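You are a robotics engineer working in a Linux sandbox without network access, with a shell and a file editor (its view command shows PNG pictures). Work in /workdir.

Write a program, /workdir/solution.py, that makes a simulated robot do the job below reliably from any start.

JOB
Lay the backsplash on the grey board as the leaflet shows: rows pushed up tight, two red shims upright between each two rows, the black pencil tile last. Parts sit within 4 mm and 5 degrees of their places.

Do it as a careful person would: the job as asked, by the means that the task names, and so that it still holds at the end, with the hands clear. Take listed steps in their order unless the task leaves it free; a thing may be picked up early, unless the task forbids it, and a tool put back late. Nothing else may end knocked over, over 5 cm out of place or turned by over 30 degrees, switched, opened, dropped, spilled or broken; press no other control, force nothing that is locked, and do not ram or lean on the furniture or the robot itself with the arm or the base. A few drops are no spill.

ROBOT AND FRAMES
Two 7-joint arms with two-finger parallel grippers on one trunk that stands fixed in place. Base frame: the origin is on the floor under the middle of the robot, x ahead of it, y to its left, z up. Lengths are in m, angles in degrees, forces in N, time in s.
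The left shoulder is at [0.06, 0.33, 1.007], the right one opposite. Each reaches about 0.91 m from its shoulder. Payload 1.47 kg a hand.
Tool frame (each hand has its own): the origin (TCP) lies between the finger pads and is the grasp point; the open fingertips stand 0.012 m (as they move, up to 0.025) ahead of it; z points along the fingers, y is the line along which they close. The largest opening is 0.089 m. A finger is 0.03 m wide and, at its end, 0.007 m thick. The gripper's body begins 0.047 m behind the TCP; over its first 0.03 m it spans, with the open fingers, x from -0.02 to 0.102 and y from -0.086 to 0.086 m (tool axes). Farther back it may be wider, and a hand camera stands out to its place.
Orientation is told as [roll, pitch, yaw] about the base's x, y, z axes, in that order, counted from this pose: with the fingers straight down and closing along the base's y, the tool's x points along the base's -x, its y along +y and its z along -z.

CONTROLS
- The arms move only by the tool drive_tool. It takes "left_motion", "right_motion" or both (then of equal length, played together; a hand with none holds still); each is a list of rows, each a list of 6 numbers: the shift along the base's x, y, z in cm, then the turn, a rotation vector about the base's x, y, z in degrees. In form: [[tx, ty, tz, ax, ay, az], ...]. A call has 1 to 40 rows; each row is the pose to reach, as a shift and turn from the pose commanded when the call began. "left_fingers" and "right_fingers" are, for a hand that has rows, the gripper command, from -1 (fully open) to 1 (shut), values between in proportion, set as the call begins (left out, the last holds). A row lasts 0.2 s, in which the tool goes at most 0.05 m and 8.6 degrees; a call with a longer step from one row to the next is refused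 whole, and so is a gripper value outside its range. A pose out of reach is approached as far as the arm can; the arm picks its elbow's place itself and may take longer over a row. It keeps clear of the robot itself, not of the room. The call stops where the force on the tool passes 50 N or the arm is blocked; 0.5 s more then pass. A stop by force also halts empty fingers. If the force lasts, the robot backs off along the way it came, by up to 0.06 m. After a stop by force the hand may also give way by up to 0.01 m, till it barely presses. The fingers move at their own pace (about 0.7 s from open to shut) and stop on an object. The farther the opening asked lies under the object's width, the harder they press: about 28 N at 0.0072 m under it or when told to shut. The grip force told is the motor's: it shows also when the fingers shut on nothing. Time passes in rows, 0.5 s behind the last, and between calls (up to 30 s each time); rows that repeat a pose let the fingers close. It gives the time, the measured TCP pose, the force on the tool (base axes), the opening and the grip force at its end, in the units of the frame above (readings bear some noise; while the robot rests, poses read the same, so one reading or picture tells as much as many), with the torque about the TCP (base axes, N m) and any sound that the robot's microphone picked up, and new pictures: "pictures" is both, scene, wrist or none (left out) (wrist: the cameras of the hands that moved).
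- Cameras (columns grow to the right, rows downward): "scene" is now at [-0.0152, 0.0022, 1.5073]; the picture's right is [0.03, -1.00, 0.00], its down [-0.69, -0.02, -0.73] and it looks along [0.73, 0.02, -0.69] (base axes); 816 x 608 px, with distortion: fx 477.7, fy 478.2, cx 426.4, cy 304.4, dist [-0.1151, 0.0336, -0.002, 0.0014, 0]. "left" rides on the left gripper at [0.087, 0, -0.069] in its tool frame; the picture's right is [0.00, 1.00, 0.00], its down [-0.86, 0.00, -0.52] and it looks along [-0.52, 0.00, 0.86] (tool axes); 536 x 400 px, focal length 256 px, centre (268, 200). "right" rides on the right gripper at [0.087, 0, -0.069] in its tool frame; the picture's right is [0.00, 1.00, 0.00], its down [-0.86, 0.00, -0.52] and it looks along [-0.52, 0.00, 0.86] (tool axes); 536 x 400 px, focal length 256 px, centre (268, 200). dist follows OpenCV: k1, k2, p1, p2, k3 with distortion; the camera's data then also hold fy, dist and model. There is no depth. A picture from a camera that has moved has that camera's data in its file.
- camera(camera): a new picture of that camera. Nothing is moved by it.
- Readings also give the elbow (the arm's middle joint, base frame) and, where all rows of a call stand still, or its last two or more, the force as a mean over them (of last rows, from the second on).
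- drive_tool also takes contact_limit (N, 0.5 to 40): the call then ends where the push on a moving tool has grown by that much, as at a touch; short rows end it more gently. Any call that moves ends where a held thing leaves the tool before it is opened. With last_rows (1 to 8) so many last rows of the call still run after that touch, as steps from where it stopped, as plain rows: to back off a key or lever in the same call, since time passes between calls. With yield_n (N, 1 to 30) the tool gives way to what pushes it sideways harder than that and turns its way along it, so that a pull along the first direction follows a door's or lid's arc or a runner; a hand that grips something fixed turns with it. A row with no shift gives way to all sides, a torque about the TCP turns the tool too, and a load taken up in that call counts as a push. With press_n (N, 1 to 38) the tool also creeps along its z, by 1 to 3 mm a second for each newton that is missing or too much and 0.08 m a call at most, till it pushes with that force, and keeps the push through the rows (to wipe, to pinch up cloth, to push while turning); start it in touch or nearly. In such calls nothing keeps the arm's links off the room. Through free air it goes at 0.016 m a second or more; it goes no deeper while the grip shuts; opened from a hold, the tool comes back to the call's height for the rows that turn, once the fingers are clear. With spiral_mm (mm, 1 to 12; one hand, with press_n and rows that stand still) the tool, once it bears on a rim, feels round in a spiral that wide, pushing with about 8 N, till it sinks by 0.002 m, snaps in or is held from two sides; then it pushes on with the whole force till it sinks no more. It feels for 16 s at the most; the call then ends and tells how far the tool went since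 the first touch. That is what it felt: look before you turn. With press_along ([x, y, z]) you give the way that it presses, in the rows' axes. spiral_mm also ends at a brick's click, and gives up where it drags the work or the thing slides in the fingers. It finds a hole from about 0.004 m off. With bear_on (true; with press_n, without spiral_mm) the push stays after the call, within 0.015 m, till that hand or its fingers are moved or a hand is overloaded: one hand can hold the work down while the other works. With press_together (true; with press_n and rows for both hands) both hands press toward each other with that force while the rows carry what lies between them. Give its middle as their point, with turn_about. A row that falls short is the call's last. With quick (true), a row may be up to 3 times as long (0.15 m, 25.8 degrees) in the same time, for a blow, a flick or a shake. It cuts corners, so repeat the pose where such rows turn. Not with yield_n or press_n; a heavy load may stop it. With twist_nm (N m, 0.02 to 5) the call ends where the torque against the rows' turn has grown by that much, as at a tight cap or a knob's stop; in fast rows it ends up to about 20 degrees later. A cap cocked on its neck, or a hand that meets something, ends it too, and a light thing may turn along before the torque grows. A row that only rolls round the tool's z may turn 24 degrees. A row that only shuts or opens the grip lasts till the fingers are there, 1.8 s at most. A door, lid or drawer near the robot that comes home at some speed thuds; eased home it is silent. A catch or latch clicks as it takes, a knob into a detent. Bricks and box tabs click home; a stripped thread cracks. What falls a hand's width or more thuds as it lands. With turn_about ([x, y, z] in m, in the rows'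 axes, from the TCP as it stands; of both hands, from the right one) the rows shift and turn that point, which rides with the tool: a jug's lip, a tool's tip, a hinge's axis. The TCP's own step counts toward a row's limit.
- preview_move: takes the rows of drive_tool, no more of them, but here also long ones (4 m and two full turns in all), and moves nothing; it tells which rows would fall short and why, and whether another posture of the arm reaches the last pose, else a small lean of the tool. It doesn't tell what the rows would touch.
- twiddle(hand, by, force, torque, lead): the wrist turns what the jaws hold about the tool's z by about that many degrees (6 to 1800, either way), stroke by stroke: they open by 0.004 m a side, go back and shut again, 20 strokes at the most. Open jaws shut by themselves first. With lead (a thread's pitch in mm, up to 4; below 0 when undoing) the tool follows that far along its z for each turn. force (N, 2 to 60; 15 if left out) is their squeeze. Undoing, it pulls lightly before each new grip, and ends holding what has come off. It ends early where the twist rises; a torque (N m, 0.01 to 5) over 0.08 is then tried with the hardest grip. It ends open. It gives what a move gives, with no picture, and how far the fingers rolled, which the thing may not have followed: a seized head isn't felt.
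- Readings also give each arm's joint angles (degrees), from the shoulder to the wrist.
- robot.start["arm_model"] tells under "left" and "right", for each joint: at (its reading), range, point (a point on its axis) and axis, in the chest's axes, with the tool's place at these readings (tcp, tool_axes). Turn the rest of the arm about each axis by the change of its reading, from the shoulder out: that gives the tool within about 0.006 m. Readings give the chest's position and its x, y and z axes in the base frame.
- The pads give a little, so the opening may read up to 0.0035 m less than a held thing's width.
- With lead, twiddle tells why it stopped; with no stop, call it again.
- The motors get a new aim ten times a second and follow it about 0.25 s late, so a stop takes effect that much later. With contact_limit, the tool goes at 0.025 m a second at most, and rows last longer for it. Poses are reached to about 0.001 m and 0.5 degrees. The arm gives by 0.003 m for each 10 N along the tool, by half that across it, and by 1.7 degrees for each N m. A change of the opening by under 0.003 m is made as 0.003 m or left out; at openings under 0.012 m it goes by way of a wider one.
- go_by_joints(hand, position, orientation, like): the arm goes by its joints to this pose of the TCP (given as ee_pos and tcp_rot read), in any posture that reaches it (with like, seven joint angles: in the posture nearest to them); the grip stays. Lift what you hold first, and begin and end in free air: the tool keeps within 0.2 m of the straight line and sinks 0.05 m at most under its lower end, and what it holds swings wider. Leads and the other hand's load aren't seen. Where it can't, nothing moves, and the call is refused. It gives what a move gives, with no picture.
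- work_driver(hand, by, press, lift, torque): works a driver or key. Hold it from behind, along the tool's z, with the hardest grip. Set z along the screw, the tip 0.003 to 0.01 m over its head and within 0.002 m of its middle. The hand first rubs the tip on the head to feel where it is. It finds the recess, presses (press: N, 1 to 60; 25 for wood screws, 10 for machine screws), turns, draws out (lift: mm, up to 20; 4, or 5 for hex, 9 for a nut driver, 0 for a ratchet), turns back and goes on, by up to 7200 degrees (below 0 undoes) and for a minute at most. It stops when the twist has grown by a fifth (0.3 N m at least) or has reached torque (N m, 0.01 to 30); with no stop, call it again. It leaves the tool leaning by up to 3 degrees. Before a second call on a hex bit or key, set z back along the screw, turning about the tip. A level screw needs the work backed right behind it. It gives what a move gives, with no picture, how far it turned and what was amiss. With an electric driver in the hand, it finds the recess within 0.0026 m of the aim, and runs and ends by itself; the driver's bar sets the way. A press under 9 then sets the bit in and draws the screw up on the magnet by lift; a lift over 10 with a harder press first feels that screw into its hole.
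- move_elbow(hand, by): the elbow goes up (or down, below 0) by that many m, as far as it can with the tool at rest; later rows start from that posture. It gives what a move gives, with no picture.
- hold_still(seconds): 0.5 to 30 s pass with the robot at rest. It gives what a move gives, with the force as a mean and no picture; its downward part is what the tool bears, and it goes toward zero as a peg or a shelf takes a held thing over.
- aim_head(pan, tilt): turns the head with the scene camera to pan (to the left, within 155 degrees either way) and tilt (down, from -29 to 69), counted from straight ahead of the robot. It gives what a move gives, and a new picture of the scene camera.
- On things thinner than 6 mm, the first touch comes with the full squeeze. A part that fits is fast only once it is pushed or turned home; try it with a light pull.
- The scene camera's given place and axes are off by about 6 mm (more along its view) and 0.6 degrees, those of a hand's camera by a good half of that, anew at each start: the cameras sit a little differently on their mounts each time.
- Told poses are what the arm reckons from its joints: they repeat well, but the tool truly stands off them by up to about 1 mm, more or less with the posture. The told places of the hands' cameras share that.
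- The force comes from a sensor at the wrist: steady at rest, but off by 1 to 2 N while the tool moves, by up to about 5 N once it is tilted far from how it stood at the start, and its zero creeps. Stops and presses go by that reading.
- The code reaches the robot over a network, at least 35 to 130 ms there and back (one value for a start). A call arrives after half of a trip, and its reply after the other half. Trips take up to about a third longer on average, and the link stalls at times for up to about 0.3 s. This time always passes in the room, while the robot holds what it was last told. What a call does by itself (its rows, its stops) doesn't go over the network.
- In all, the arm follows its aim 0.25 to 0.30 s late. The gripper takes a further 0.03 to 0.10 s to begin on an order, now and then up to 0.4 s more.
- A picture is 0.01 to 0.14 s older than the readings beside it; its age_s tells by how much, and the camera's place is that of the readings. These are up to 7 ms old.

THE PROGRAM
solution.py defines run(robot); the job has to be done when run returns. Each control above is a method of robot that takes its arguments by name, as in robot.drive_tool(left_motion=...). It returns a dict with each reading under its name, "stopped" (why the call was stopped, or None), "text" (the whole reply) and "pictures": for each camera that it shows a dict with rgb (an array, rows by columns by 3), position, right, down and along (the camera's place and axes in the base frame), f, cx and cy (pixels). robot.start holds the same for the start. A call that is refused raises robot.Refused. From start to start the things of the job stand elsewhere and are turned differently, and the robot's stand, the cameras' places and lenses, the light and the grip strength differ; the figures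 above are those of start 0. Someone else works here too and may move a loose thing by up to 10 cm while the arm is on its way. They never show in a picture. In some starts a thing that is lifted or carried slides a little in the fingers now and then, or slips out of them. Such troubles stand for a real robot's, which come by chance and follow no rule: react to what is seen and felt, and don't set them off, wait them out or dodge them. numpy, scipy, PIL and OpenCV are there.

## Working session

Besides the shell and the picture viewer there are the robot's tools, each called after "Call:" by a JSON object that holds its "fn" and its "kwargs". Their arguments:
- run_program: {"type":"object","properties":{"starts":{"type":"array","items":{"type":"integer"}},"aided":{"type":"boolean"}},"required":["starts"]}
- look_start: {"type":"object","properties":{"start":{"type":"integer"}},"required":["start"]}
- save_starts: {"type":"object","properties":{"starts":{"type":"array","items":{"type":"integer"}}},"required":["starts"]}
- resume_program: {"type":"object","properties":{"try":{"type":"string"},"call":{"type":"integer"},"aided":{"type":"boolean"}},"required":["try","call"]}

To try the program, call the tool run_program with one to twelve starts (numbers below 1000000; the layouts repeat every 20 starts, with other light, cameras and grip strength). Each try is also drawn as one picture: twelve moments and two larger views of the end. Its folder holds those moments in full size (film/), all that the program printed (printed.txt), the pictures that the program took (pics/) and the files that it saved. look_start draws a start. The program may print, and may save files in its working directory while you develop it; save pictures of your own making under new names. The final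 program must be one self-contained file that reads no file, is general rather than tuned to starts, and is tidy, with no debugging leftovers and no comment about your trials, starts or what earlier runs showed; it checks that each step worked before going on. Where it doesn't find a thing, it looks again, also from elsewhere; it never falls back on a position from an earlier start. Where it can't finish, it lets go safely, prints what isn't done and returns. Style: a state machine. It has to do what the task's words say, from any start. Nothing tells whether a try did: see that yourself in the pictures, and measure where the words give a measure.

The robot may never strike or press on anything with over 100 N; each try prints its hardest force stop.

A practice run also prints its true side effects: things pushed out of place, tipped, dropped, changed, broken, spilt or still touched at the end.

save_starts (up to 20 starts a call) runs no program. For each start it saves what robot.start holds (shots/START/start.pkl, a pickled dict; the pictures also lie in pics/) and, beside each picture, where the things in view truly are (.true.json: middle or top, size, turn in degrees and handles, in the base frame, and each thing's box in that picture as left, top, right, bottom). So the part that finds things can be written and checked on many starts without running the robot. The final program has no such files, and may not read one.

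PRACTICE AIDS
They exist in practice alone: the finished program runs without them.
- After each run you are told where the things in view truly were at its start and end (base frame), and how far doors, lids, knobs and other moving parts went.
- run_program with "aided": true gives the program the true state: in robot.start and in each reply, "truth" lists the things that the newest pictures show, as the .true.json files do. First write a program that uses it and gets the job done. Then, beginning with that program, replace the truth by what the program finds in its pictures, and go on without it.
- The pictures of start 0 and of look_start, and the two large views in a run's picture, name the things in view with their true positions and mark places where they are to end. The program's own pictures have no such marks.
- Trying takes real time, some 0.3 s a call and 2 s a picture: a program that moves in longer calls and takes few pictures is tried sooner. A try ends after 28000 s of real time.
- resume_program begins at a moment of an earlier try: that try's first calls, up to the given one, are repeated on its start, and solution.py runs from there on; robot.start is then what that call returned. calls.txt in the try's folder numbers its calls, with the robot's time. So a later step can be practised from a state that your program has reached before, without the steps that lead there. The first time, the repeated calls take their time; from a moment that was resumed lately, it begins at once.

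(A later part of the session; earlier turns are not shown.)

```bash
cd /workdir && cat src/b_vision.py
```

```text
# ----------------------------------------------------------------------------------------------------- vision

def ramp(values, low, high):
    return np.clip((values - low) / (high - low), 0, 1)


class View:
    """A picture with its camera's pose, corrected for the way the camera sits on its mount."""

    def __init__(self, picture, mount=np.zeros(6), grey=None, hidden=()):
        self.picture = picture
        self.logs = np.log(np.asarray(picture["rgb"], np.float32) + 5)
        self.grey = np.zeros(3, np.float32) if grey is None else grey
        self.signals = {}
        self.remount(mount)
        self.clear = np.zeros(self.logs.shape[:2], np.float32)
        self.clear[2:-2, 2:-2] = 1
        self.clear[self.silhouette(hidden) > 0] = 0

    def remount(self, mount):
        told = Frame(np.array(self.picture["position"], float),
                     np.column_stack([self.picture[k] for k in ("right", "down", "along")]))
        self.camera = Frame(told.outward(mount[:3]), told.axes @ Rotation.from_rotvec(mount[3:]).as_matrix())

    def project(self, points):
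        local, lens = self.camera.inward(points), self.picture
        depth = np.maximum(local[..., 2], 0.01)
        x, y = local[..., 0] / depth, local[..., 1] / depth
        if lens.get("dist") is not None:
            k1, k2, p1, p2, k3 = lens["dist"]
            r2 = x * x + y * y
            gain = 1 + r2 * (k1 + r2 * (k2 + r2 * k3))
            x, y = (x * gain + 2 * p1 * x * y + p2 * (r2 + 2 * x * x),
                    y * gain + p1 * (r2 + 2 * y * y) + 2 * p2 * x * y)
        return np.stack([lens["f"] * x + lens["cx"], lens.get("fy", lens["f"]) * y + lens["cy"]], -1)

    def silhouette(self, blocks):
        """A mask of the pixels that some blocks take up, each given by its corners."""
        mask = np.zeros(self.clear.shape, np.uint8)
        for corners in blocks:
            cv2.fillConvexPoly(mask, cv2.convexHull((4 * self.project(corners)).astype(np.int32)), 1, shift=2)
        return mask

    def along_ray(self, point, z):
        """The point at height z that the camera sees in line with the given one."""
        ray = point - self.camera.origin
        return point + ray * (z - point[2]) / ray[2]

    @staticmethod
    def read(image, pixels):
        """Values of an image at a two-dimensional array of pixel positions."""
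        pixels = pixels.astype(np.float32)
        return cv2.remap(image, pixels[..., 0], pixels[..., 1], cv2.INTER_LINEAR)

    def signal(self, colour):
        """An image that runs from 0 to about 1 with the likeness to a colour; the board serves as grey card."""
        if colour not in self.signals:
            r, g, b = np.moveaxis(self.logs - self.grey, -1, 0)
            light, cool, green = (r + g + b) / 3, b - r, g - (r + b) / 2
            neutral = np.minimum(ramp(-cool, -0.30, -0.12), ramp(-green, -0.14, -0.07))
            self.signals[colour] = {
                "grey": lambda: ramp(cool, 0.0, 0.4),
                "white": lambda: ramp(b, -0.3, 0.45) * neutral,
                "green": lambda: ramp(green, 0.02, 0.17) * ramp(cool, -0.40, -0.15),
                "blue": lambda: ramp(cool, -0.05, 0.35) * ramp(-green, -0.14, -0.06),
                "black": lambda: ramp(-r, 0.0, 0.7) * ramp(cool, -0.45, -0.2) * neutral,
                "red": lambda: ramp(r - g, 0.25, 0.9),
            }[colour]().astype(np.float32)
        return self.signals[colour]

    def unexplained(self, colour, known):
        """The signal of a colour, apart from what the known parts account for."""
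        blocks = [part.outward(CORNERS * (part.half + 0.003)) for part in known if part.kind.colour == colour]
        return self.signal(colour) * self.clear * (1 - self.silhouette(blocks))

    def mean_logs(self, points):
        """The median log colour at those of the points that are in sight."""
        pixels = self.project(points.reshape(1, -1, 3))
        return np.median(self.read(self.logs, pixels)[self.read(self.clear, pixels) > 0.99], axis=0)


def search(view, kind, frame, span_u, span_v, floor, known=(), cell=0.002):
    """Further parts of a kind that lie flat at the height floor within two spans of a frame, the best first."""
    length, width, height = kind.size
    border = int(np.hypot(length, width) / 2 / cell) + 8
    us, vs = (np.arange(low - border * cell, high + border * cell, cell) for low, high in (span_u, span_v))
    points = frame.outward(lattice(us, vs))
    points[..., 2] = floor + (kind.glaze.foot + height) / 2
    pixels = view.project(points)
    plan, seen = view.read(view.signal(kind.colour), pixels), view.read(view.clear, pixels) > 0.99
    fresh = view.read(view.unexplained(kind.colour, known), pixels)
    core = cv2.blur(plan * seen, (int(0.6 * width / cell) | 1,) * 2) > 0.4
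    core[:border] = core[-border:] = core[:, :border] = core[:, -border:] = False
    middles = np.argwhere(core)
    if not len(middles):
        return []
    inside, outside = (cv2.blur(np.where(seen, image, fill).astype(np.float32), (2, 2)).ravel()
                       for image, fill in (((plan + 3 * fresh) / 4, 0.2), (fresh, 0.6)))
    along, across = np.linspace(-1, 1, 12) * (length / 2 - 0.005), np.linspace(-1, 1, 6) * (width / 2 - 0.005)
    strips = [lattice(along, [sign * (width / 2 + 0.0055)]) for sign in (-1, 1)]
    strips += [lattice([sign * (length / 2 + 0.0055)], across) for sign in (-1, 1)]
    index = middles @ (len(vs), 1)
    yaws = np.arange(-kind.turn / 2, kind.turn / 2, np.degrees(0.004 / length))

    def mean(image, offsets, yaw):
        steps = np.ceil(offsets.reshape(-1, 3) @ spin(yaw)[:2].T / cell).astype(int) @ (len(vs), 1)
        return image[index[:, None] + steps].mean(1)

    scores = []
    for yaw in yaws:
        around = np.array([mean(outside, strip, yaw) for strip in strips])
        scores.append(mean(inside, lattice(along, across), yaw) - (around.max(0) + around.mean(0)) / 2)
    best, turns = np.max(scores, 0), yaws[np.argmax(scores, 0)]
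    found = []
    while best.max() > 0.28:
        k = best.argmax()
        origin = np.append(points[tuple(middles[k])][:2], floor + height / 2)
        found.append(Part(origin, spin(frame.yaw + turns[k]), kind, best[k]))
        best[found[-1].distance(points[middles[:, 0], middles[:, 1]]) < 0.4 * width] = 0
    return found


def red_patches(view, frame, span_u, span_v, z, known=(), cell=0.001):
    """The middles of further shim-sized red patches within two spans of a frame, taken to lie at height z."""
    points = frame.outward(lattice(np.arange(*span_u, cell), np.arange(*span_v, cell)))
    points[..., 2] = z
    red = view.read(view.unexplained("red", known), view.project(points)) > 0.35
    count, labels = cv2.connectedComponents(cv2.morphologyEx(red.astype(np.uint8), cv2.MORPH_CLOSE, np.ones((5, 5))))
    patches = sorted((points[labels == label] for label in range(1, count)), key=len, reverse=True)
    return [patch.mean(0) for patch in patches if 0.0001 < len(patch) * cell ** 2 < 0.003]


def outline(view, part, above):
    """Points (in the part's axes) on the edges that bound the part's colour in a view, with the edges' ways."""
    foot, _, radius, rim = part.kind.glaze
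    half = part.half - (rim, rim, 0)
    bounds = np.array([UP * foot - half, half])
    eye = part.inward(view.camera.origin)
    facing = np.array([eye < bounds[0], eye > bounds[1]])
    points, ways = [], []
    for way, (a, b) in enumerate(((1, 2), (0, 2), (0, 1))):
        low, high = bounds[:, way]
        for i, j in ((0, 0), (0, 1), (1, 0), (1, 1)):
            if facing[i, a] == facing[j, b] or high - low < 0.0125:
                continue
            corner, outward, direction = np.zeros(3), np.zeros(3), np.eye(3)[way]
            corner[[a, b]], outward[[a, b]] = (bounds[i, a], bounds[j, b]), (2 * i - 1, 2 * j - 1)
            if outward[2] > 0:
                normal = np.cross(direction, eye - corner)
                corner += radius * (normal * np.sign(normal @ outward) / np.linalg.norm(normal) - outward)
            stations = np.linspace(low + 0.003, high - 0.003, int(np.clip((high - low) / 0.002, 8, 30)))
            points += [corner + direction * station for station in stations]
            ways += [direction] * len(stations)
    keep = part.outward(points)[:, 2] > above
    return np.array(points)[keep], np.array(ways)[keep]


Edges = namedtuple("Edges", "points pixels normals strengths doubts")


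def edges(view, part, reach, above):
    """Where the colour ends across a part's outline, up to reach away from it."""
    points, ways = outline(view, part, above)
    if not len(points):
        return Edges(points, np.zeros((0, 2)), np.zeros((0, 2)), np.zeros(0), np.zeros(0))
    pixels = view.project(part.outward(points))
    tangents = view.project(part.outward(points + 0.001 * ways)) - pixels
    tangents /= np.linalg.norm(tangents, axis=1, keepdims=True) + 1e-9
    normals = tangents[:, ::-1] * (1, -1)
    normals *= np.sign(((pixels - view.project(part.origin)) * normals).sum(1, keepdims=True))
    foot, doubt, *_ = part.kind.glaze
    lower = points - UP * doubt * np.isclose(points[:, 2:] + part.half[2], foot)
    doubts = abs(((view.project(part.outward(lower)) - pixels) * normals).sum(1))

    span = max(2.5, reach * view.picture["f"] / np.linalg.norm(part.origin - view.camera.origin))
    offsets = np.arange(-np.ceil(span) - 2, np.ceil(span) + 2.1, 0.5)
    lines = pixels[:, None] + offsets[:, None] * normals[:, None]
    profiles = np.mean([view.read(view.signal(part.kind.colour), lines + k * tangents[:, None]) for k in (-1, 0, 1)], 0)
    seen = view.read(view.clear, lines) > 0.99
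    drops = (profiles[:, :-6] - profiles[:, 6:] + profiles[:, 2:-4] - profiles[:, 4:-2]) * (seen[:, :-6] & seen[:, 6:])
    offsets = offsets[3:-3]
    peak = np.clip((drops * (1 - 0.3 * (offsets / span) ** 2)).argmax(1), 1, len(offsets) - 2)
    before, top, after = (drops[np.arange(len(points)), peak + k] for k in (-1, 0, 1))
    shifts = offsets[peak] + 0.25 * np.clip((after - before) / np.maximum(2 * top - before - after, 1e-6), -2, 2)
    keep = seen[:, seen.shape[1] // 2 - 4:seen.shape[1] // 2 + 5].all(1)
    return Edges(*(values[keep] for values in (points, pixels + shifts[:, None] * normals, normals, top, doubts)))


# How far a part may be off along and about its own axes.
FLAT, UNTURNED = (0.01, 0.01, 0, 0, 0, 10), (0.01, 0.01, 0, 0, 0, 0)
LEANING, ANY_WAY = (0.008, 0.002, 0, 6, 0, 2), (0.01, 0.01, 0.01, 10, 10, 10)


def refine(views, part, freedom=FLAT, reach=0.008, above=-np.inf):
    """Fit a part's outline to the pictures; its match is the share of the outline that they bear out."""
    scale = np.array(freedom, float)

    def moved(steps):
        change = steps * scale
        return replace(part, origin=part.outward(change[:3]),
                       axes=part.axes @ Rotation.from_rotvec(change[3:], degrees=True).as_matrix())

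    def misses(steps, found):
        trial = moved(steps)
        return np.concatenate([((view.project(trial.outward(edge.points)) - edge.pixels) * edge.normals).sum(1)
                               / np.hypot(1, edge.doubts / 1.5) for view, edge in zip(views, found)])

    steps = np.zeros(6)
    for span, softness in ((reach, 3.0), (reach * 0.6, 2.0), (reach * 0.3, 1.5), (0.0015, 1.5)):
        found = [edges(view, moved(steps), span, above) for view in views]
        strong = np.concatenate([edge.strengths for edge in found]) > 0.2
        if strong.sum() < 8:
            return replace(part, match=0.0)
        steps = least_squares(lambda s: np.append(misses(s, found)[strong], s * softness), steps,
                              loss="cauchy", f_scale=softness, max_nfev=15).x
    return replace(moved(steps), match=np.mean(strong & (abs(misses(steps, found)) < 1.8)))


def best_match(parts):
    return max(parts, key=lambda part: part.match, default=None)


def fit_standing(views, shim, above):
    """Fit a shim that stands on its legs and may lean either way; only what is above a height is in sight."""
    foot = shim.outward((0, 0, 0.005 - shim.half[2]))
    leans = [spin(shim.yaw) @ spin(lean, "x") for lean in (0, -18, 18)]
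    return best_match(refine(views, Part(foot + axes[:, 2] * (shim.half[2] - 0.005), axes, SHIM), LEANING, above=above)
                      for axes in leans)


def red_masks(views, near, known):
    """In each view, the red pixels about a point that belong to none of the known shims."""
    return [(view.unexplained("red", known) > 0.5) * view.silhouette([near + 0.045 * CORNERS]) for view in views]


def triangulate(views, masks, near):
    """The point in line with the middles of the masks."""
    middles = [np.argwhere(mask).mean(0)[::-1] for mask in masks]
    return least_squares(lambda point: np.ravel([view.project(point) for view in views] - np.array(middles)),
                         near, x_scale=0.001).x


def fit_fallen(views, masks, middle):
    """The shim, in whatever attitude, whose silhouettes agree best with the masks, and how well they do."""
    areas = [cv2.countNonZero(mask) for mask in masks]

    def overlap(shim):
        drawn = [view.silhouette(shim.outward(SHIM_BLOCKS)) for view in views]
        shared = [cv2.countNonZero(mask & shape) for mask, shape in zip(masks, drawn)]
        return sum(shared) / (sum(areas) + sum(map(cv2.countNonZero, drawn)) - sum(shared))

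    attitudes = Rotation.from_quat(np.random.default_rng(0).normal(size=(1500, 4))).as_matrix()
    trials = sorted((Part(middle - 0.002 * axes[:, 2], axes, SHIM) for axes in attitudes), key=overlap)
    best = max((refine(views, trial, ANY_WAY, 0.005) for trial in trials[-12:]), key=overlap)
    best = max((best, replace(best, axes=best.axes * (-1, 1, -1))), key=overlap)
    return best, overlap(best)


def find_screw(view, guess, radius):
    """The pixel of a dark screw head on a batten within radius of a guess, or None."""
    cell, rim = 0.0004, 18
    steps = np.arange(-int(radius / cell) - rim, int(radius / cell) + rim + 1) * cell
    points = guess + lattice(steps, steps)
    pixels = view.project(points)
    red = view.read(np.exp(view.logs[..., 0]), pixels)
    offsets = lattice(*[np.arange(-rim, rim + 1) * cell] * 2)
    distance = np.linalg.norm(offsets, axis=-1)
    ring, disc = ((distance > 0.0052) & (distance < 0.007)).astype(np.uint8), (distance < 0.0018).astype(np.uint8)
    around = cv2.erode(red * (view.read(view.clear, pixels) > 0.99), ring)
    score = ((around - cv2.dilate(red, disc)) / (around + 10))[rim:-rim, rim:-rim]
    i, j = np.unravel_index(score.argmax(), score.shape)
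    if score[i, j] < 0.2:
        return None
    patch = red[i:i + 2 * rim + 1, j:j + 2 * rim + 1]
    bright, dark = np.median(patch[ring > 0]), patch[disc > 0].mean()
    weights = ramp((bright - patch) / (bright - dark), 0.25, 0.75) * (distance < 0.0062)
    return view.project(points[i + rim, j + rim] + np.tensordot(weights, offsets, 2) / weights.sum())
```

```bash
cd /workdir && cat src/d_bench.py src/z_dev.py
```

```text
# ------------------------------------------------------------------------------------------------------ bench

FINGER_GAP = 0.011            # a row is laid this far from the one before it, which leaves room for a finger
SHIM_PLAY = 0.0026            # a shim goes into a gap this much wider than itself, where it cannot topple
SPAN_U, SPAN_V = (-0.07, 0.36), (-0.62, 0.62)
LEAST_ROOM, AMPLE_ROOM = FINGER_THICKNESS + 0.0035, FINGER_THICKNESS + 0.011
# The corners of the hand camera and of the gripper's body, in the tool's frame.
HAND_CORNERS = np.array([(x, sign * y, z) for sign in (-1, 1) for x, y, z in
                         ((0.105, 0.03, -0.045), (0.115, 0.03, -0.09), (0.02, 0.08, -0.047), (-0.02, 0.08, -0.047))])


@dataclass(eq=False)
class Slot:
    """A part's place in the pattern.  The part is first set down slack farther from the near batten."""
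    kind: Kind
    row: int
    u: float
    v: float
    slack: float
    part: Part = None
    pushed_to: float = None
    checked: bool = False
    corrections: int = 0

    @property
    def at_end(self):
        return abs(self.v) + self.kind.size[0] / 2 > SHIM_V

    @property
    def backed(self):
        """Whether something stops the part when it is pushed: the batten, a shim or, for the pencil, the last row."""
        return self.row == 0 or self.at_end

    def fill(self, part, pushed_to=None):
        self.part, self.pushed_to, self.checked = part, pushed_to, False

    def __str__(self):
        return f"{self.kind.name} of row {self.row + 1} at {self.v * 1000:+.0f} mm"


def pattern():
    """The slots row by row, in the order of the work; the pencil tile makes a row of its own."""
    rows = []
    for row, tiles in enumerate(ROWS):
        near = row * PITCH
        slots = [Slot(kind, row, near + FULL[1] / 2, v, FINGER_GAP - JOINT * (row > 0)) for kind, v in tiles]
        if row:
            slots += [Slot(SHIM, row, near - JOINT / 2, v, SHIM_PLAY / 2) for v in (SHIM_V, -SHIM_V)]
        rows.append(slots)
    far = len(ROWS) * PITCH - JOINT
    return rows + [[Slot(PENCIL, len(ROWS), far + PENCIL.size[1] / 2, 0.0, FINGER_GAP)]]


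class Bench:
    """What is known of the bench: the board, the racks, the loose parts, the filled slots and the failed grips."""

    def __init__(self, board):
        self.board = board
        self.rows = pattern()
        self.slots = [slot for row in self.rows for slot in row]
        self.loose, self.racks, self.failed_grips = [], {}, []

    # -- what stands where

    @property
    def table(self):
        return self.board.origin[2] - BOARD.size[2]

    @property
    def parts(self):
        return self.loose + [slot.part for slot in self.slots if slot.part]

    def block(self, u, v, length, width, height):
        """A fixed thing that stands on the table."""
        middle = self.board.outward((u, v, height / 2 - BOARD.size[2]))
        return Part(middle, self.board.axes, Kind("fixture", None, (length, width, height), None))

    @property
    def things(self):
        """The table, the board with its battens, the racks and the parts."""
        (length, width, height), wide = BOARD.size, BATTEN_WIDTH
        battens = [self.block((length - wide) / 2, sign * (width + wide) / 2, length + wide, wide,
                              height + BATTEN_HEIGHT) for sign in (-1, 1)]
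        battens.append(self.block(-wide / 2, 0, wide, width, height + BATTEN_HEIGHT))
        flats = [self.block(0, 0, 2.0, 2.0, 0), self.block(length / 2, 0, length, width, height)]
        return flats + battens + list(self.racks.values()) + self.parts

    def floor(self, point):
        """The height of the highest thing under a point."""
        return max(thing.top for thing in self.things if thing.distance(point) < 0)

    def over_board(self, point):
        return self.block(BOARD.size[0] / 2, 0, *BOARD.size).distance(point) < 0

    def standing_shim(self, point):
        """A shim that stands along the rows at a point: in a rack, on the board or on the table."""
        racked = any(rack.distance(point) < 0 for rack in self.racks.values())
        floor = self.table + RACK_FLOOR * racked + BOARD.size[2] * self.over_board(point)
        return Part(point, spin(self.board.yaw + 90), SHIM).resting_on(floor)

    def missing(self):
        """The kinds of which fewer parts are known than the pattern asks for."""
        short = Counter(slot.kind.name for slot in self.slots) - Counter(part.kind.name for part in self.parts)
        return [kind for kind in (*TILES, SHIM) if short[kind.name]]

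    def strayed(self, part):
        """Whether a loose part has toppled, rests on another thing or is in the way on the board."""
        if part.kind in TILES:
            return part.top > self.table + part.kind.size[2] + 0.003
        return part.kind is not SHIM or self.over_board(part.origin)

    def admit(self, part):
        """Take note of a part that was found; if it lies all but in a place that is due, it counts as laid."""
        empty = [slot for slot in self.slots if not slot.part]
        slots = [slot for slot in empty if slot.row == empty[0].row and slot.kind is part.kind and self.fits(slot, part)]
        if slots:
            self.place(slots[0], part)
        else:
            self.loose.append(part)

    def place(self, slot, part):
        """Take note of a part in its slot; a tile is yet to be pushed, unless a later row stands behind it."""
        slot.fill(part, None if slot.kind is SHIM or self.open_behind(slot) else 0.0)

    # -- the pattern

    def target(self, slot, off_u=0.0, off_v=0.0):
        """The slot's part as it is to lie, or off that place by some amount."""
        return Part(self.board.outward((slot.u + off_u, slot.v + off_v, slot.kind.size[2] / 2)),
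                    spin(self.board.yaw + 90), slot.kind)

    def error(self, slot, part=None):
        """How far a part, or else the slot's own, is from the slot's place: along u, along v and in yaw."""
        part = part or slot.part
        u, v, _ = self.board.inward(part.origin)
        return u - slot.u, v - slot.v, wrap(part.yaw - self.board.yaw - 90, slot.kind.turn)

    def residue(self, slot):
        """The error of a laid part, less what a push is still to remove and what its lane shows to be mismeasured."""
        u, v, yaw = self.error(slot)
        low, high = self.lane(slot)
        v = np.clip(v, min(low - slot.v, 0), max(high - slot.v, 0))
        return np.array([0, v, 0] if slot.pushed_to is None else [u - slot.pushed_to, v, yaw])

    def in_place(self, slot, tolerance):
        """Whether a laid part is within tolerance; the tiles fix the yaw of a shim, so its lean is what counts."""
        u, v, angle = self.error(slot)
        if slot.kind is SHIM:
            angle = np.degrees(np.arccos(min(slot.part.axes[2, 2], 1)))
        return bool(np.all(np.abs([u, v, angle]) <= tolerance))

    def fits(self, slot, part):
        """Whether a part lies on the board so near a slot's place that a push or a shift brings it there."""
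        u, v, yaw = self.error(slot, part)
        least = -0.006 if slot.kind is SHIM else 2 * self.aim(slot) - SHIM_PLAY
        return least < u < 0.015 and abs(v) < 0.01 and abs(yaw) < 6 and part.top < self.target(slot).top + 0.002

    def aim(self, slot):
        """How far short of its place a tile is to be pushed for now: it leaves a gap until its shim is in."""
        waiting = any(other.kind is SHIM and not other.part and abs(other.v - slot.v) < slot.kind.size[0] / 2
                      for other in self.rows[slot.row])
        return SHIM_PLAY if waiting else 0.0

    def open_behind(self, slot):
        return not any(other.part for other in self.slots if other.row > slot.row)

    def lane(self, slot):
        """The range of v within which a slot's tile fits between the battens and its laid neighbours."""
        low, high = -BOARD.size[1] / 2, BOARD.size[1] / 2
        for other in self.rows[slot.row]:
            if other.part and other is not slot and other.kind is not SHIM and slot.kind is not SHIM:
                v = self.board.inward(other.part.origin)[1]
                if other.v > slot.v:
                    high = min(high, v - other.part.half[0])
                else:
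                    low = max(low, v + other.part.half[0])
        return low + slot.kind.size[0] / 2, high - slot.kind.size[0] / 2

    # -- room for the hand

    def clearance(self, points, apart_from=None):
        """Distances, seen from above, of some points from all that rises above them; fingers thicken farther up."""
        distances = [np.ones(points.shape[:-1])]
        for thing in self.things:
            rise = thing.top - points[..., 2]
            if thing is not apart_from and rise.max() > 0.002:
                bulge = np.interp(rise, (0.0076, 0.008, 0.036, 0.045), (0, 0.007, 0.007, 0.016))
                distances.append(np.where(rise > 0.002, thing.distance(points) - bulge, 1))
        return np.min(distances, 0)

    def room(self, part, tips):
        """The free width beside a part, on its worse side, for fingertips that go down to a frame."""
        if any(np.linalg.norm(tips.origin - failed.origin) < 0.006 and abs(tips.axes[:, 1] @ failed.axes[:, 1]) > 0.98
               for failed in self.failed_grips):
            return 0.0
        along, widths = np.linspace(-1, 1, 13) * (FINGER_WIDTH / 2 + 0.002), np.arange(0, AMPLE_ROOM, 0.0005)
        sides = np.array([lattice(along, sign * (part.half[1] + widths)) for sign in (-1, 1)])
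        free = self.clearance(tips.outward(sides), part).min((0, 1)) > 0
        return AMPLE_ROOM if free.all() else widths[free.argmin()]

    def hand_is_clear(self, pose):
        """Whether the hand stays above all things, and in front of the leaflet, which leans back behind the board."""
        corners = frame_of(pose).outward(HAND_CORNERS)
        u, v, h = self.board.inward(corners).T
        if np.any((u > 0.328 + h / 2) & (abs(v) < 0.27)):
            return False
        return h.min() > SHIM.size[2] + 0.005 or self.clearance(corners - 0.005 * UP).min() > 0

    def free_spots(self, kind, yaw, sign, span_v):
        """A part laid at spots on one side of the table: first those with ample room, and of these the nearest."""
        us, vs = np.arange(kind.size[0] / 2 - 0.01, 0.201, 0.015), sign * np.arange(*span_v, 0.015)
        spots = [Part(point, spin(yaw), kind).resting_on(self.table)
                 for point in self.board.outward(lattice(us, vs)).reshape(-1, 3)]
        rooms = self.clearance(np.array([spot.footprint for spot in spots])).min((1, 2))
        ways = np.linalg.norm([spot.origin - self.board.outward((0.13, 0, 0)) for spot in spots], axis=1)
        return [spots[k] for k in np.argsort(ways / 50 - np.minimum(rooms, 0.035))]



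# ================================================================================== development logging only
import time as _time, traceback as _tb
np.set_printoptions(precision=4, suppress=True, linewidth=200)
_LOG = open("log.txt", "w")
def _p(*a):
    print(*a, file=_LOG); _LOG.flush()
_J = []
def _pp(part):
    b = _J[0].bench.board
    e = Rotation.from_matrix(b.axes.T @ part.axes).as_euler("xyz", degrees=True)
    return "%s uvh %s rpy %s m%.2f" % (part.kind.name, (b.inward(part.origin) * 1000).round(1), e.round(1), part.match)
class _Robot:
    def __init__(s, r):
        s._r = r; s.start = r.start; s.Refused = r.Refused; s.n = 0; s.t = 0; s.truth = []
    def __getattr__(s, name):
        f = getattr(s._r, name)
        def g(**k):
            s.n += 1
            r = f(**k); s.t = r.get("t", s.t)
            side = k.get("hand") or ("left" if "left_motion" in k else "right" if "right_motion" in k else None)
            if side:
                b = _J[0].bench.board if _J[0].bench else Frame(np.zeros(3), np.eye(3))
                _p("   #%d t%.1f %s %s n%d uvh%s rot%s F%s w%.4f j%s %s %s" % (
                    s.n, s.t, name[:5], side[0], len(k.get(side + "_motion", [])), (b.inward(r[side + "_ee_pos"]) * 1000).round(1),
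                    np.array(r[side + "_tcp_rot"]).round(1), np.array(r[side + "_ft_force"]).round(1), r[side + "_grip_width"],
                    np.array(r[side + "_joint angles"]).round().astype(int),
                    " ".join("%s=%s" % (a, k[a]) for a in ("contact_limit", "press_n") if a in k) + (" PIC" if r.get("pictures") else ""), (r["stopped"] or "").replace("the force on the tool changed by as much as was asked","TOUCH").split("; the commanded")[0][:150]))
            else:
                _p("   #%d %s" % (s.n, name))
            if r.get("pictures") and r.get("truth"):
                s.truth = r["truth"]["things"] if isinstance(r["truth"], dict) else r["truth"]
                if side and _J[0].bench:
                    for t in s.truth:
                        if np.linalg.norm(np.array(t["centre"][:2]) - r[side + "_ee_pos"][:2]) < 0.035:
                            _p("        TRUE", t["name"], (b.inward(t["centre"]) * 1000).round(1), t["yaw"], "tilt", t["tilt"])
            return r
        return g
import pickle as _pk
_REC = {"views": {}, "fits": []}
_vinit, _refine = View.__init__, refine
def _vi(self, picture, mount=np.zeros(6), grey=None, hidden=()):
    _vinit(self, picture, mount, grey, hidden)
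    self.n = _J[0].robot.n
    _REC["views"][self.n] = dict(pos=np.array(picture["position"]), mount=mount, grey=grey, hidden=hidden, truth=_J[0].robot.truth)
View.__init__ = _vi
def refine(views, part, freedom=FLAT, reach=0.008, above=-np.inf):
    r = _refine(views, part, freedom, reach, above)
    _REC["fits"].append(dict(views=[v.n for v in views], origin=part.origin, axes=part.axes, kind=part.kind.name, freedom=freedom, reach=reach, above=above, out=(r.origin, r.axes, r.match), state=_J[0].now))
    return r
def _truth():
    b = _J[0].bench.board
    return "; ".join("%s %s y%.0f t%.0f" % (t["name"], (b.inward(t["centre"]) * 1000).round(1), t["yaw"], t["tilt"]) for t in _J[0].robot.truth
                     if _J[0]._near is not None and np.linalg.norm(np.array(t["centre"][:2]) - _J[0]._near[:2]) < 0.045)
def _wrap_state(name):
    f = getattr(Job, name)
    def g(self):
        t0 = _time.process_time(); self.now = name
        _p("%s [%s]" % (name.upper(), self.slot))
        try:
            r = f(self)
        except (Setback, self.robot.Refused) as e:
            _p("  SETBACK", e); _EV.append("%d:%s:%s" % (self.robot.n, name, str(e)[:60])); raise
        if name == "calibrate":
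            _p("  board", self.bench.board.origin, self.bench.board.yaw, [a.mount * 1000 for a in self.arms], self.head_mount * 1000)
        if name == "survey":
            for p in self.bench.loose: _p("  loose", _pp(p))
        if name == "approach": _p("  seen", _pp(self.part), self.plan and (self.plan.arm.side, self.plan.pose[3:].round(1), self.plan.room))
        if name in ("inspect", "push") and self.slot.part: _p("  laid", _pp(self.slot.part), "err", (np.array(self.bench.error(self.slot)) * (1000, 1000, 1)).round(1))
        if name == "check":
            for s in self.bench.slots:
                if s.part: _p("  check", _pp(s.part), "err", (np.array(self.bench.error(s)) * (1000, 1000, 1)).round(1))
        if name in ("free", "shift", "centre", "park", "stand_up") or name == "seek" and r is State.SURVEY: _EV.append("%d:%s" % (self.robot.n, name.upper()))
        dt = _time.process_time() - t0
        if dt > 1.5: _p("  cpu %.1f" % dt)
        return r
    setattr(Job, name, g)
_EV = []
for _s in State:
    if _s is not State.DONE: _wrap_state(_s.name.lower())
_examine = Job.examine
def _ex(self, point, kinds):
    n0 = self.robot.n; known = [(p.origin, p.axes, p.kind.name, p.kind.size) for p in self.bench.parts]
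    r = _examine(self, point, kinds); self._near = r.origin if r else point
    _REC.setdefault("examined", []).append(dict(views=[n for n in _REC["views"] if n > n0], point=point, kinds=[k.name for k in kinds], known=known,
        racks={k: (p.origin, p.axes) for k, p in self.bench.racks.items()}, out=r and (r.origin, r.axes, r.kind.name, r.kind.size, r.match)))
    _p("  examined", (self.bench.board.inward(point) * 1000).round(), "->", r and (_pp(r), r.kind.size), "| TRUE", _truth())
    return r
Job.examine = _ex
# test of the recoveries: open the fingers at a random point of some carries
_DROP = dict(DROPS)
_bring = Job.bring
def _br(self, *waypoints):
    arm, kind = self.arm, self.held.kind
    if self.now == "carry" and self._dropped.get(self.slot, 0) < 1 and self._rng.random() < _DROP.get(kind.colour, _DROP.get("tile", 0)):
        self._dropped[self.slot] = 1
        z = max(waypoints[-1][2], arm.pose[2] + 0.04); path = [at_height(p, z) for p in (arm.pose, *waypoints)]
        s = np.cumsum([0] + [np.linalg.norm((b - a)[:3]) + 1e-6 for a, b in zip(path, path[1:])])
        at = lambda d: np.array([np.interp(d, s, c) for c in np.array(path).T])
        d = s[-1] * self._rng.uniform(-0.1, 1.05); d = min(max(d, 0), s[-1])
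        arm.glide(*[p for p, k in zip(path, s) if k < d], at(d))
        step = min(0.02, 6 / (1e-6 + max(np.linalg.norm((at(d + 0.001 * k + 0.001) - at(d + 0.001 * k))[3:]) for k in range(60)) / 0.001))
        arm.drive([at(d + step * k) for k in (1, 2, 3)], opening=arm.opening + 0.02)
        raise Setback("TEST drop of " + kind.name)
    return _bring(self, *waypoints)
Job.bring = _br
def run(robot):
    r = _Robot(robot); j = Job(r); _J.append(j)
    j._dropped = {}; j._rng = np.random.default_rng(int(np.sum(robot.start["pictures"]["scene"]["rgb"], dtype=np.int64)))
    import builtins
    globals()["print"] = lambda *a: None if str(a[0]).startswith("Setback") else builtins.print(*a)
    try:
        j.run()
    except Exception:
        _p(_tb.format_exc()); print(_tb.format_exc())
    if j.bench: _REC["board"] = (j.bench.board.origin, j.bench.board.axes)
    _pk.dump(_REC, open("rec.pkl", "wb"))
    _p("EVENTS", " | ".join(_EV))
    print("calls", r.n, "t", r.t, "setbacks", j.setbacks)
```

```bash
cd /workdir && sed -n 1,370p src/e_job.py
```

```text
# -------------------------------------------------------------------------------------------------------- job

CARRY_HEIGHT = 0.052          # of a carried part's underside above the board, which clears the standing shims
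TILTS = (0, 10, 20, 28)
HEAD_POSES = ((0, 55), (15, 48), (-15, 48), (0, 64))
GRIP_OFFSETS = (0, -0.01, 0.01, -0.02, 0.02, -0.028, 0.028)
SHIM_NUDGES = ((0, 0), (0.0015, 0), (-0.0015, 0), (0.003, 0), (-0.003, 0))
TILE_NUDGES = ((0, 0), (0.003, 0), (0, 0.003), (0, -0.003), (0.003, 0.005), (0.003, -0.005))
CORRECT_FROM = (0.0028, 0.0023, 3.0)          # errors along u, along v and in yaw
TOLERANCE = (0.004, 0.004, 5.0)
CORRECTIONS_ALLOWED, SEARCHES_ALLOWED, SETBACKS_ALLOWED, STEPS_ALLOWED = 3, 3, 30, 900

Grip = namedtuple("Grip", "cost arm tips pose room")


class State(Enum):
    FIND_BOARD = auto()
    CALIBRATE = auto()
    SURVEY = auto()
    SEEK = auto()
    CHOOSE = auto()
    APPROACH = auto()
    FREE = auto()
    GRIP = auto()
    CARRY = auto()
    SET_DOWN = auto()
    INSPECT = auto()
    SHIFT = auto()
    CENTRE = auto()
    PUSH = auto()
    CHECK = auto()
    PARK = auto()
    STAND_UP = auto()
    RECOVER = auto()
    FINISH = auto()
    DONE = auto()


class Job:
    """The state machine: each state has a method of its name, which returns the next state."""

    def __init__(self, robot):
        self.robot = robot
        self.arms = [Arm(robot, "left"), Arm(robot, "right")]
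        self.head_poses = cycle(HEAD_POSES)
        self.head_mount = self.head_grey = self.head_view = None
        self.bench = None
        self.arm = self.part = self.plan = self.held = None
        self.slot = None                      # where the part in work is to go; None if it is to be parked
        self.disturbed = False                # whether something may have struck the laid parts
        self.searches = self.setbacks = self.steps = 0

    def run(self):
        state = State.FIND_BOARD
        while state is not State.DONE:
            self.steps += 1
            try:
                state = getattr(self, state.name.lower())()
            except (Setback, self.robot.Refused) as setback:
                print(f"Setback in {state.name}: {setback}")
                self.setbacks += 1
                if state is State.FINISH:
                    return
                state = State.RECOVER if self.setbacks < SETBACKS_ALLOWED + 4 else State.FINISH

    # -- getting to know the bench

    def turn_head(self):
        pan, tilt = next(self.head_poses)
        return self.robot.aim_head(pan=pan, tilt=tilt)["pictures"]["scene"]

    def head_look(self):
        for arm in self.arms:
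            arm.rest()
        return View(self.robot.camera(camera="scene")["pictures"]["scene"], self.head_mount, self.head_grey)

    def find_board(self):
        for arm in self.arms:
            arm.home()
        base = Frame(np.zeros(3), np.eye(3))
        for _ in HEAD_POSES:
            view = View(self.turn_head())
            view.grey = view.mean_logs(lattice(np.arange(0.35, 0.75, 0.01), np.arange(-0.45, 0.45, 0.01), BOARD_HEIGHT))
            for found in search(view, BOARD, base, (0.3, 0.8), (-0.35, 0.35), BOARD_HEIGHT - BOARD.size[2], cell=0.004):
                board = Frame(found.origin, spin(wrap(found.yaw, 90)))
                board.origin = board.outward((-BOARD.size[0] / 2, 0, BOARD.size[2] / 2))
                if len(self.screws_in(view, board, 0.012)) >= 4:
                    self.bench, self.head_view = Bench(board), view
                    self.head_grey = self.grey_card(view)
                    return State.CALIBRATE
        print("The board was not found.")
        return State.FINISH

    @staticmethod
    def screws_in(view, board, radius):
        found = [(screw, find_screw(view, board.outward(screw), radius)) for screw in SCREWS]
        return [(screw, pixel) for screw, pixel in found if pixel is not None]

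    def grey_card(self, view):
        face = lattice(np.linspace(0.03, 0.25, 12), np.linspace(-0.11, 0.11, 12))
        return view.mean_logs(self.bench.board.outward(face))

    def calibrate(self):
        """Feel the board's height, then fit its place and the three cameras' mounts to the screws seen."""
        board, heights = self.bench.board, []
        sightings = [(2, self.head_view, self.screws_in(self.head_view, board, 0.012))]
        for index, arm in enumerate(self.arms):
            self.take(arm)
            for u, v, h, heading, tilt in ((0.11, 0.0, 0.19, 0, 20), (0.13, 0.0, 0.18, -90, 15),
                                           (0.13, 0.06, 0.09, -90, 0), (0.07, 0.09, 0.08, 0, 0)):
                pose = pose_at(board.outward((u, v * arm.sign, h)), board.yaw + heading * arm.sign, tilt)
                view = arm.glide(pose, opening=0.0, look=True)
                sightings.append((index, view, self.screws_in(view, board, 0.028)))
                if arm.grey is None:
                    arm.grey = self.grey_card(view)
            arm.glide(at_height(arm.pose, board.origin[2] + hang(0, 0) + 0.012))
            if not arm.feel(raised(arm.pose, -0.03), limit=3.5):
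                raise Setback("the board was not felt")
            heights.append(arm.tool.origin[2] - hang(0, 0))

        def board_of(values):
            origin = np.append(board.origin[:2] + values[:2], np.mean(heights))
            return Frame(origin, spin(board.yaw + np.degrees(values[2])))

        def misses(values):
            mounts, placed, result = values[3:].reshape(3, 6), board_of(values), []
            for index, view, screws in sightings:
                view.remount(mounts[index])
                result += [view.project(placed.outward(screw)) - pixel for screw, pixel in screws]
            return np.concatenate(result)

        doubt = np.concatenate([[1, 1, 1], np.tile([0.004] * 3 + [0.007] * 3, 2), [0.007] * 3 + [0.011] * 3])
        values = np.zeros(len(doubt))
        for softness in (5.0, 0.4):
            values = least_squares(lambda x: np.append(misses(x), 0.3 * x / doubt), values,
                                   loss="soft_l1", f_scale=softness, x_scale=0.001).x
        if len(misses(values)) < 40 or np.median(abs(misses(values))) > 0.7:
            raise Setback("the cameras do not agree on the board")
        self.bench.board = board_of(values)
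        self.arms[0].mount, self.arms[1].mount, self.head_mount = values[3:].reshape(3, 6)
        return State.SURVEY

    def survey(self):
        """Find the tiles on the table and the shims in their racks with the head camera."""
        view, bench = self.head_look(), self.bench
        bench.loose = []
        guesses = [part for kind in TILES
                   for part in search(view, kind, bench.board, SPAN_U, SPAN_V, bench.table, bench.parts)]
        for guess in sorted(guesses, key=lambda part: -part.match):
            taken = any(other.distance(guess.origin) < 0 or guess.distance(other.origin) < 0 for other in bench.parts)
            if guess.kind in bench.missing() and guess.match > 0.45 and not taken:
                part = refine([view], guess, reach=0.005)
                if part.match > 0.7 and not bench.over_board(part.origin):
                    bench.loose.append(part)
        for sign in (-1, 1):
            shims = []
            for point in red_patches(view, bench.board, (0.26, 0.34), sorted((sign * 0.2, sign * 0.45)),
                                     bench.table + 0.033):
                shim = Part(point, spin(bench.board.yaw + 90), SHIM).resting_on(bench.table + RACK_FLOOR)
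                shims.append(refine([view], shim, UNTURNED, 0.005, above=shim.top - 0.017))
            if len(shims) == 3:
                u, v, _ = bench.board.inward(np.mean([shim.origin for shim in shims], 0))
                bench.racks.setdefault(sign, bench.block(u, v, *RACK))
            bench.loose += shims
        return State.CHOOSE

    # -- searching for a lost part

    def seek(self):
        """Search for a part that is unaccounted for: follow up each sign of its colour with a close look."""
        bench = self.bench
        for view in self.overviews():
            for colour in dict.fromkeys(kind.colour for kind in bench.missing()):
                kinds = [kind for kind in bench.missing() if kind.colour == colour]
                for point in self.signs(view, kinds)[:2]:
                    part = self.examine(point, kinds)
                    if part:
                        bench.admit(part)
                        return State.CHOOSE
        self.searches += 1
        self.turn_head()
        return State.SURVEY

    def overviews(self):
        """The head camera's picture, then those of the hands from above either side and above the board."""
        yield self.head_look()
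        board = self.bench.board
        for arm, v in zip(self.arms * 2, (0.38, -0.38, 0.05)):
            self.take(arm)
            yield arm.glide(pose_at(board.outward((0.18, v, 0.18)), board.yaw, 28), opening=WIDEST, look=True)

    def signs(self, view, kinds):
        """Points where a view shows something like one of some kinds, the likeliest first."""
        bench = self.bench
        if SHIM in kinds:
            return red_patches(view, bench.board, (SPAN_U[0], 0.44), SPAN_V, bench.board.origin[2], bench.parts)
        guesses = [part for kind in kinds
                   for part in search(view, kind, bench.board, SPAN_U, SPAN_V, bench.table + 0.008, bench.parts)]
        return [guess.origin for guess in sorted(guesses, key=lambda part: -part.match)]

    def examine(self, point, kinds):
        """Look at a point from three sides; gives the new part of one of some kinds that lies there, or None."""
        bench, board = self.bench, self.bench.board
        u, v, _ = board.inward(point)
        poses = [pose_at(board.outward((u + du, v + dv, 0.16 if PENCIL in kinds else 0.10)), board.yaw, 28)
                 for du, dv in ((-0.015, 0), (-0.095, 0.085), (-0.095, -0.085))]
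        arm = min(self.arms, key=lambda arm: arm.stretch(poses[0]))
        poses = [pose for pose in poses if self.strain(arm, pose) < np.inf]
        if len(poses) < 2:
            return None
        self.take(arm)
        views = [arm.glide(pose, opening=WIDEST, look=True) for pose in poses]
        part = self.shim_in(views, point) if SHIM in kinds else self.tile_in(views, point, kinds)
        if not part or any(other.kind.colour == part.kind.colour and other.distance(part.origin) < 0.003
                           and abs(other.origin[2] - part.origin[2]) < 0.004 for other in bench.parts):
            return None
        if part.kind in (*TILES, FLAT_SHIM):
            level = refine(views, part.resting_on(bench.floor(part.origin)), reach=0.004)
            return level if level.match > part.match - 0.1 else part
        return part

    def tile_in(self, views, point, kinds):
        """The tile near a point, which may lie tilted or on top of others."""
        bench = self.bench
        spans = [(middle - 0.04, middle + 0.04) for middle in bench.board.inward(point)[:2]]
        guesses = [guess for kind, lift in product(kinds, (0.0, 0.011, 0.022))
                   for guess in search(views[0], kind, bench.board, *spans, bench.table + lift, bench.parts)[:2]]
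        part = best_match(refine(views, refine(views, guess, ANY_WAY, 0.01), ANY_WAY, 0.004) for guess in guesses)
        return part if part and part.match > 0.5 else None

    def shim_in(self, views, point):
        """The shim near a point, standing or fallen."""
        masks = red_masks(views, point, self.bench.parts)
        if min(map(cv2.countNonZero, masks)) < 30:
            return None
        middle = triangulate(views, masks, point)
        guess = self.bench.standing_shim(middle)
        shim = fit_standing(views, guess, guess.top - 0.017)
        if shim.match > 0.85:
            return shim
        shim, overlap = fit_fallen(views, masks, middle)
        return as_it_lies(shim) if overlap > 0.45 else None

    # -- deciding what comes next

    def choose(self):
        """Clear away what has strayed and find what is missing; otherwise go on with the first unfinished row."""
        bench = self.bench
        if self.setbacks > SETBACKS_ALLOWED or self.steps > STEPS_ALLOWED:
            return State.FINISH
        strays = [part for part in bench.loose if bench.strayed(part)]
        if strays:
            self.slot, self.part = None, max(strays, key=lambda part: part.top)
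            self.plan = self.best_grip(self.part, None)
            if not self.plan:
                raise Setback(f"the {self.part.kind.name} is out of reach")
            return State.APPROACH
        if bench.missing() and self.searches < SEARCHES_ALLOWED:
            return State.SEEK
        if self.disturbed:
            return State.CHECK
        for row in bench.rows:
            state = self.correction_in(row) or self.step_in(row)
            if state:
                return state
        return State.FINISH

    def correction_in(self, row):
        """The state that corrects a part that was measured to be off its place, if there is one."""
        for slot in row:
            if slot.part and slot.corrections < CORRECTIONS_ALLOWED:
                residue = self.bench.residue(slot)
                off_u, off_v, turned = abs(residue) > CORRECT_FROM
                if (turned or off_u and residue[0] > 0) and self.bench.open_behind(slot):
                    state = State.PUSH
                elif off_u or off_v:
                    state = State.CENTRE if slot.kind is SHIM else State.SHIFT
                else:
                    continue
                self.slot, slot.corrections = slot, slot.corrections + 1
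                return state
        return None

    def step_in(self, row):
        """Within a row: lay the tiles, narrow the gap, set the shims, push the tiles up tight, and check it all."""
        tiles = [slot for slot in row if slot.kind is not SHIM]
        if not all(slot.part for slot in tiles):
            return self.choose_part([slot for slot in tiles if not slot.part])
        due = [slot for slot in tiles if slot.pushed_to != self.bench.aim(slot) and self.bench.open_behind(slot)]
        ends = [slot for slot in due if slot.backed]
        shims = [slot for slot in row if not slot.part]
        if shims and not ends:
            return self.choose_part(shims)
        if due:
            self.slot = min(ends or due, key=lambda slot: self.pusher(slot)[0] is not self.arm)
            return State.PUSH
        return None if all(slot.checked for slot in row) else State.CHECK

    def choose_part(self, empty):
        """Take the easiest part for one of some empty slots, those at the ends of the row first."""
        options = []
        for slot in empty:
            grips = [(self.best_grip(part, slot), part) for part in self.bench.loose if part.kind is slot.kind]
            grip, part = min((pair for pair in grips if pair[0]), key=lambda pair: pair[0].cost, default=(None, None))
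            if grip:
                options.append(((not slot.at_end, grip.room < LEAST_ROOM, grip.arm is not self.arm), slot, part, grip))
        if not options:
            print(f"No {empty[0].kind.name} is in sight and in reach.")
            return State.FINISH
        _, self.slot, self.part, self.plan = min(options, key=lambda option: option[0])
        return State.APPROACH

    def strain(self, arm, *poses):
        """How awkward some poses are for an arm; infinite if one is out of reach or the hand has no room there."""
        stretch = max(arm.stretch(raised(pose, 0.04)) for pose in poses)
        if stretch > LONGEST_STRETCH or not all(map(self.bench.hand_is_clear, poses)):
            return np.inf
        return 0.1 * (poses[0][4] + abs(poses[0][5])) + 100 * max(0.0, stretch - EASY_STRETCH)

    def easiest(self, poses, arms):
        """The arm and the pose that go together with the least strain."""
        arm, pose = min(product(arms, poses), key=lambda option: self.strain(*option) + option[0].stretch(option[1]))
        if self.strain(arm, pose) == np.inf:
            raise Setback("a place is out of reach")
        return arm, pose

    def grips(self, part, slot):
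        """Ways to take a part across its width: the frames of the fingertips, each with the room that they have."""
        farthest = max(part.half[0] - (0.02 if slot else 0.0), 0.0)
        for way, offset in product(np.arange(0, 180, part.kind.turn), GRIP_OFFSETS):
            if abs(offset) <= farthest:
                axes = part.axes @ spin(way)
                tips = Frame(part.origin + axes @ (offset, 0, part.half[2] - part.kind.depth), axes)
                yield tips, self.bench.room(part, tips)

    def best_grip(self, part, slot):
        """The best way for either arm to take a part such that it also reaches the slot, if any, or None."""
        board, options = self.bench.board, []
        goal = self.bench.target(slot, slot.slack).origin if slot else part.origin
        for (tips, room), arm, tilt in product(self.grips(part, slot), self.arms, TILTS):
            tips = Frame(tips.origin, tips.axes @ spin(arm.handy(tips.yaw) - tips.yaw))
            poses, turned = [pose_on(tips, part.kind.size[1], tilt)], board.yaw - 90 * arm.sign
            if slot:
                poses.append(pose_at(goal + spin(turned - tips.yaw) @ (poses[0][:3] - part.origin), turned, tilt))
            cost = (self.strain(arm, *poses) + 100 * (room < LEAST_ROOM) + 500 * (AMPLE_ROOM - room)
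                    + 100 * abs(tips.inward(part.origin)[0]) + 0.02 * abs(tips.yaw)
                    + 10 * np.linalg.norm(part.origin - goal) + 20 * max(0.0, -arm.sign * board.inward(part.origin)[1]))
            if cost < np.inf:
                options.append(Grip(cost, arm, tips, poses[0], room))
        return min(options, key=lambda grip: grip.cost, default=None)

    # -- fetching a part

    def take(self, arm):
        """Give the bench to one arm."""
        for other in self.arms:
            if other is not arm or other.twist > 100:
                other.rest()
        self.arm = arm

    def hover(self, pose, opening, look=False):
        """Bring the empty hand above a pose, passing over all that stands on the bench."""
        arm, clear = self.arm, self.bench.board.origin[2] + CARRY_HEIGHT
        above = at_height(pose, max(clear + hang(0.018, pose[4]), pose[2] + 0.05))
        if arm.pose[2] < clear + hang(0.018, arm.pose[4]) - 0.004:
            arm.glide(at_height(arm.pose, clear + hang(0.018, arm.pose[4])))
        return arm.glide(above, opening=opening, look=look)

    def facing(self, shim):
```

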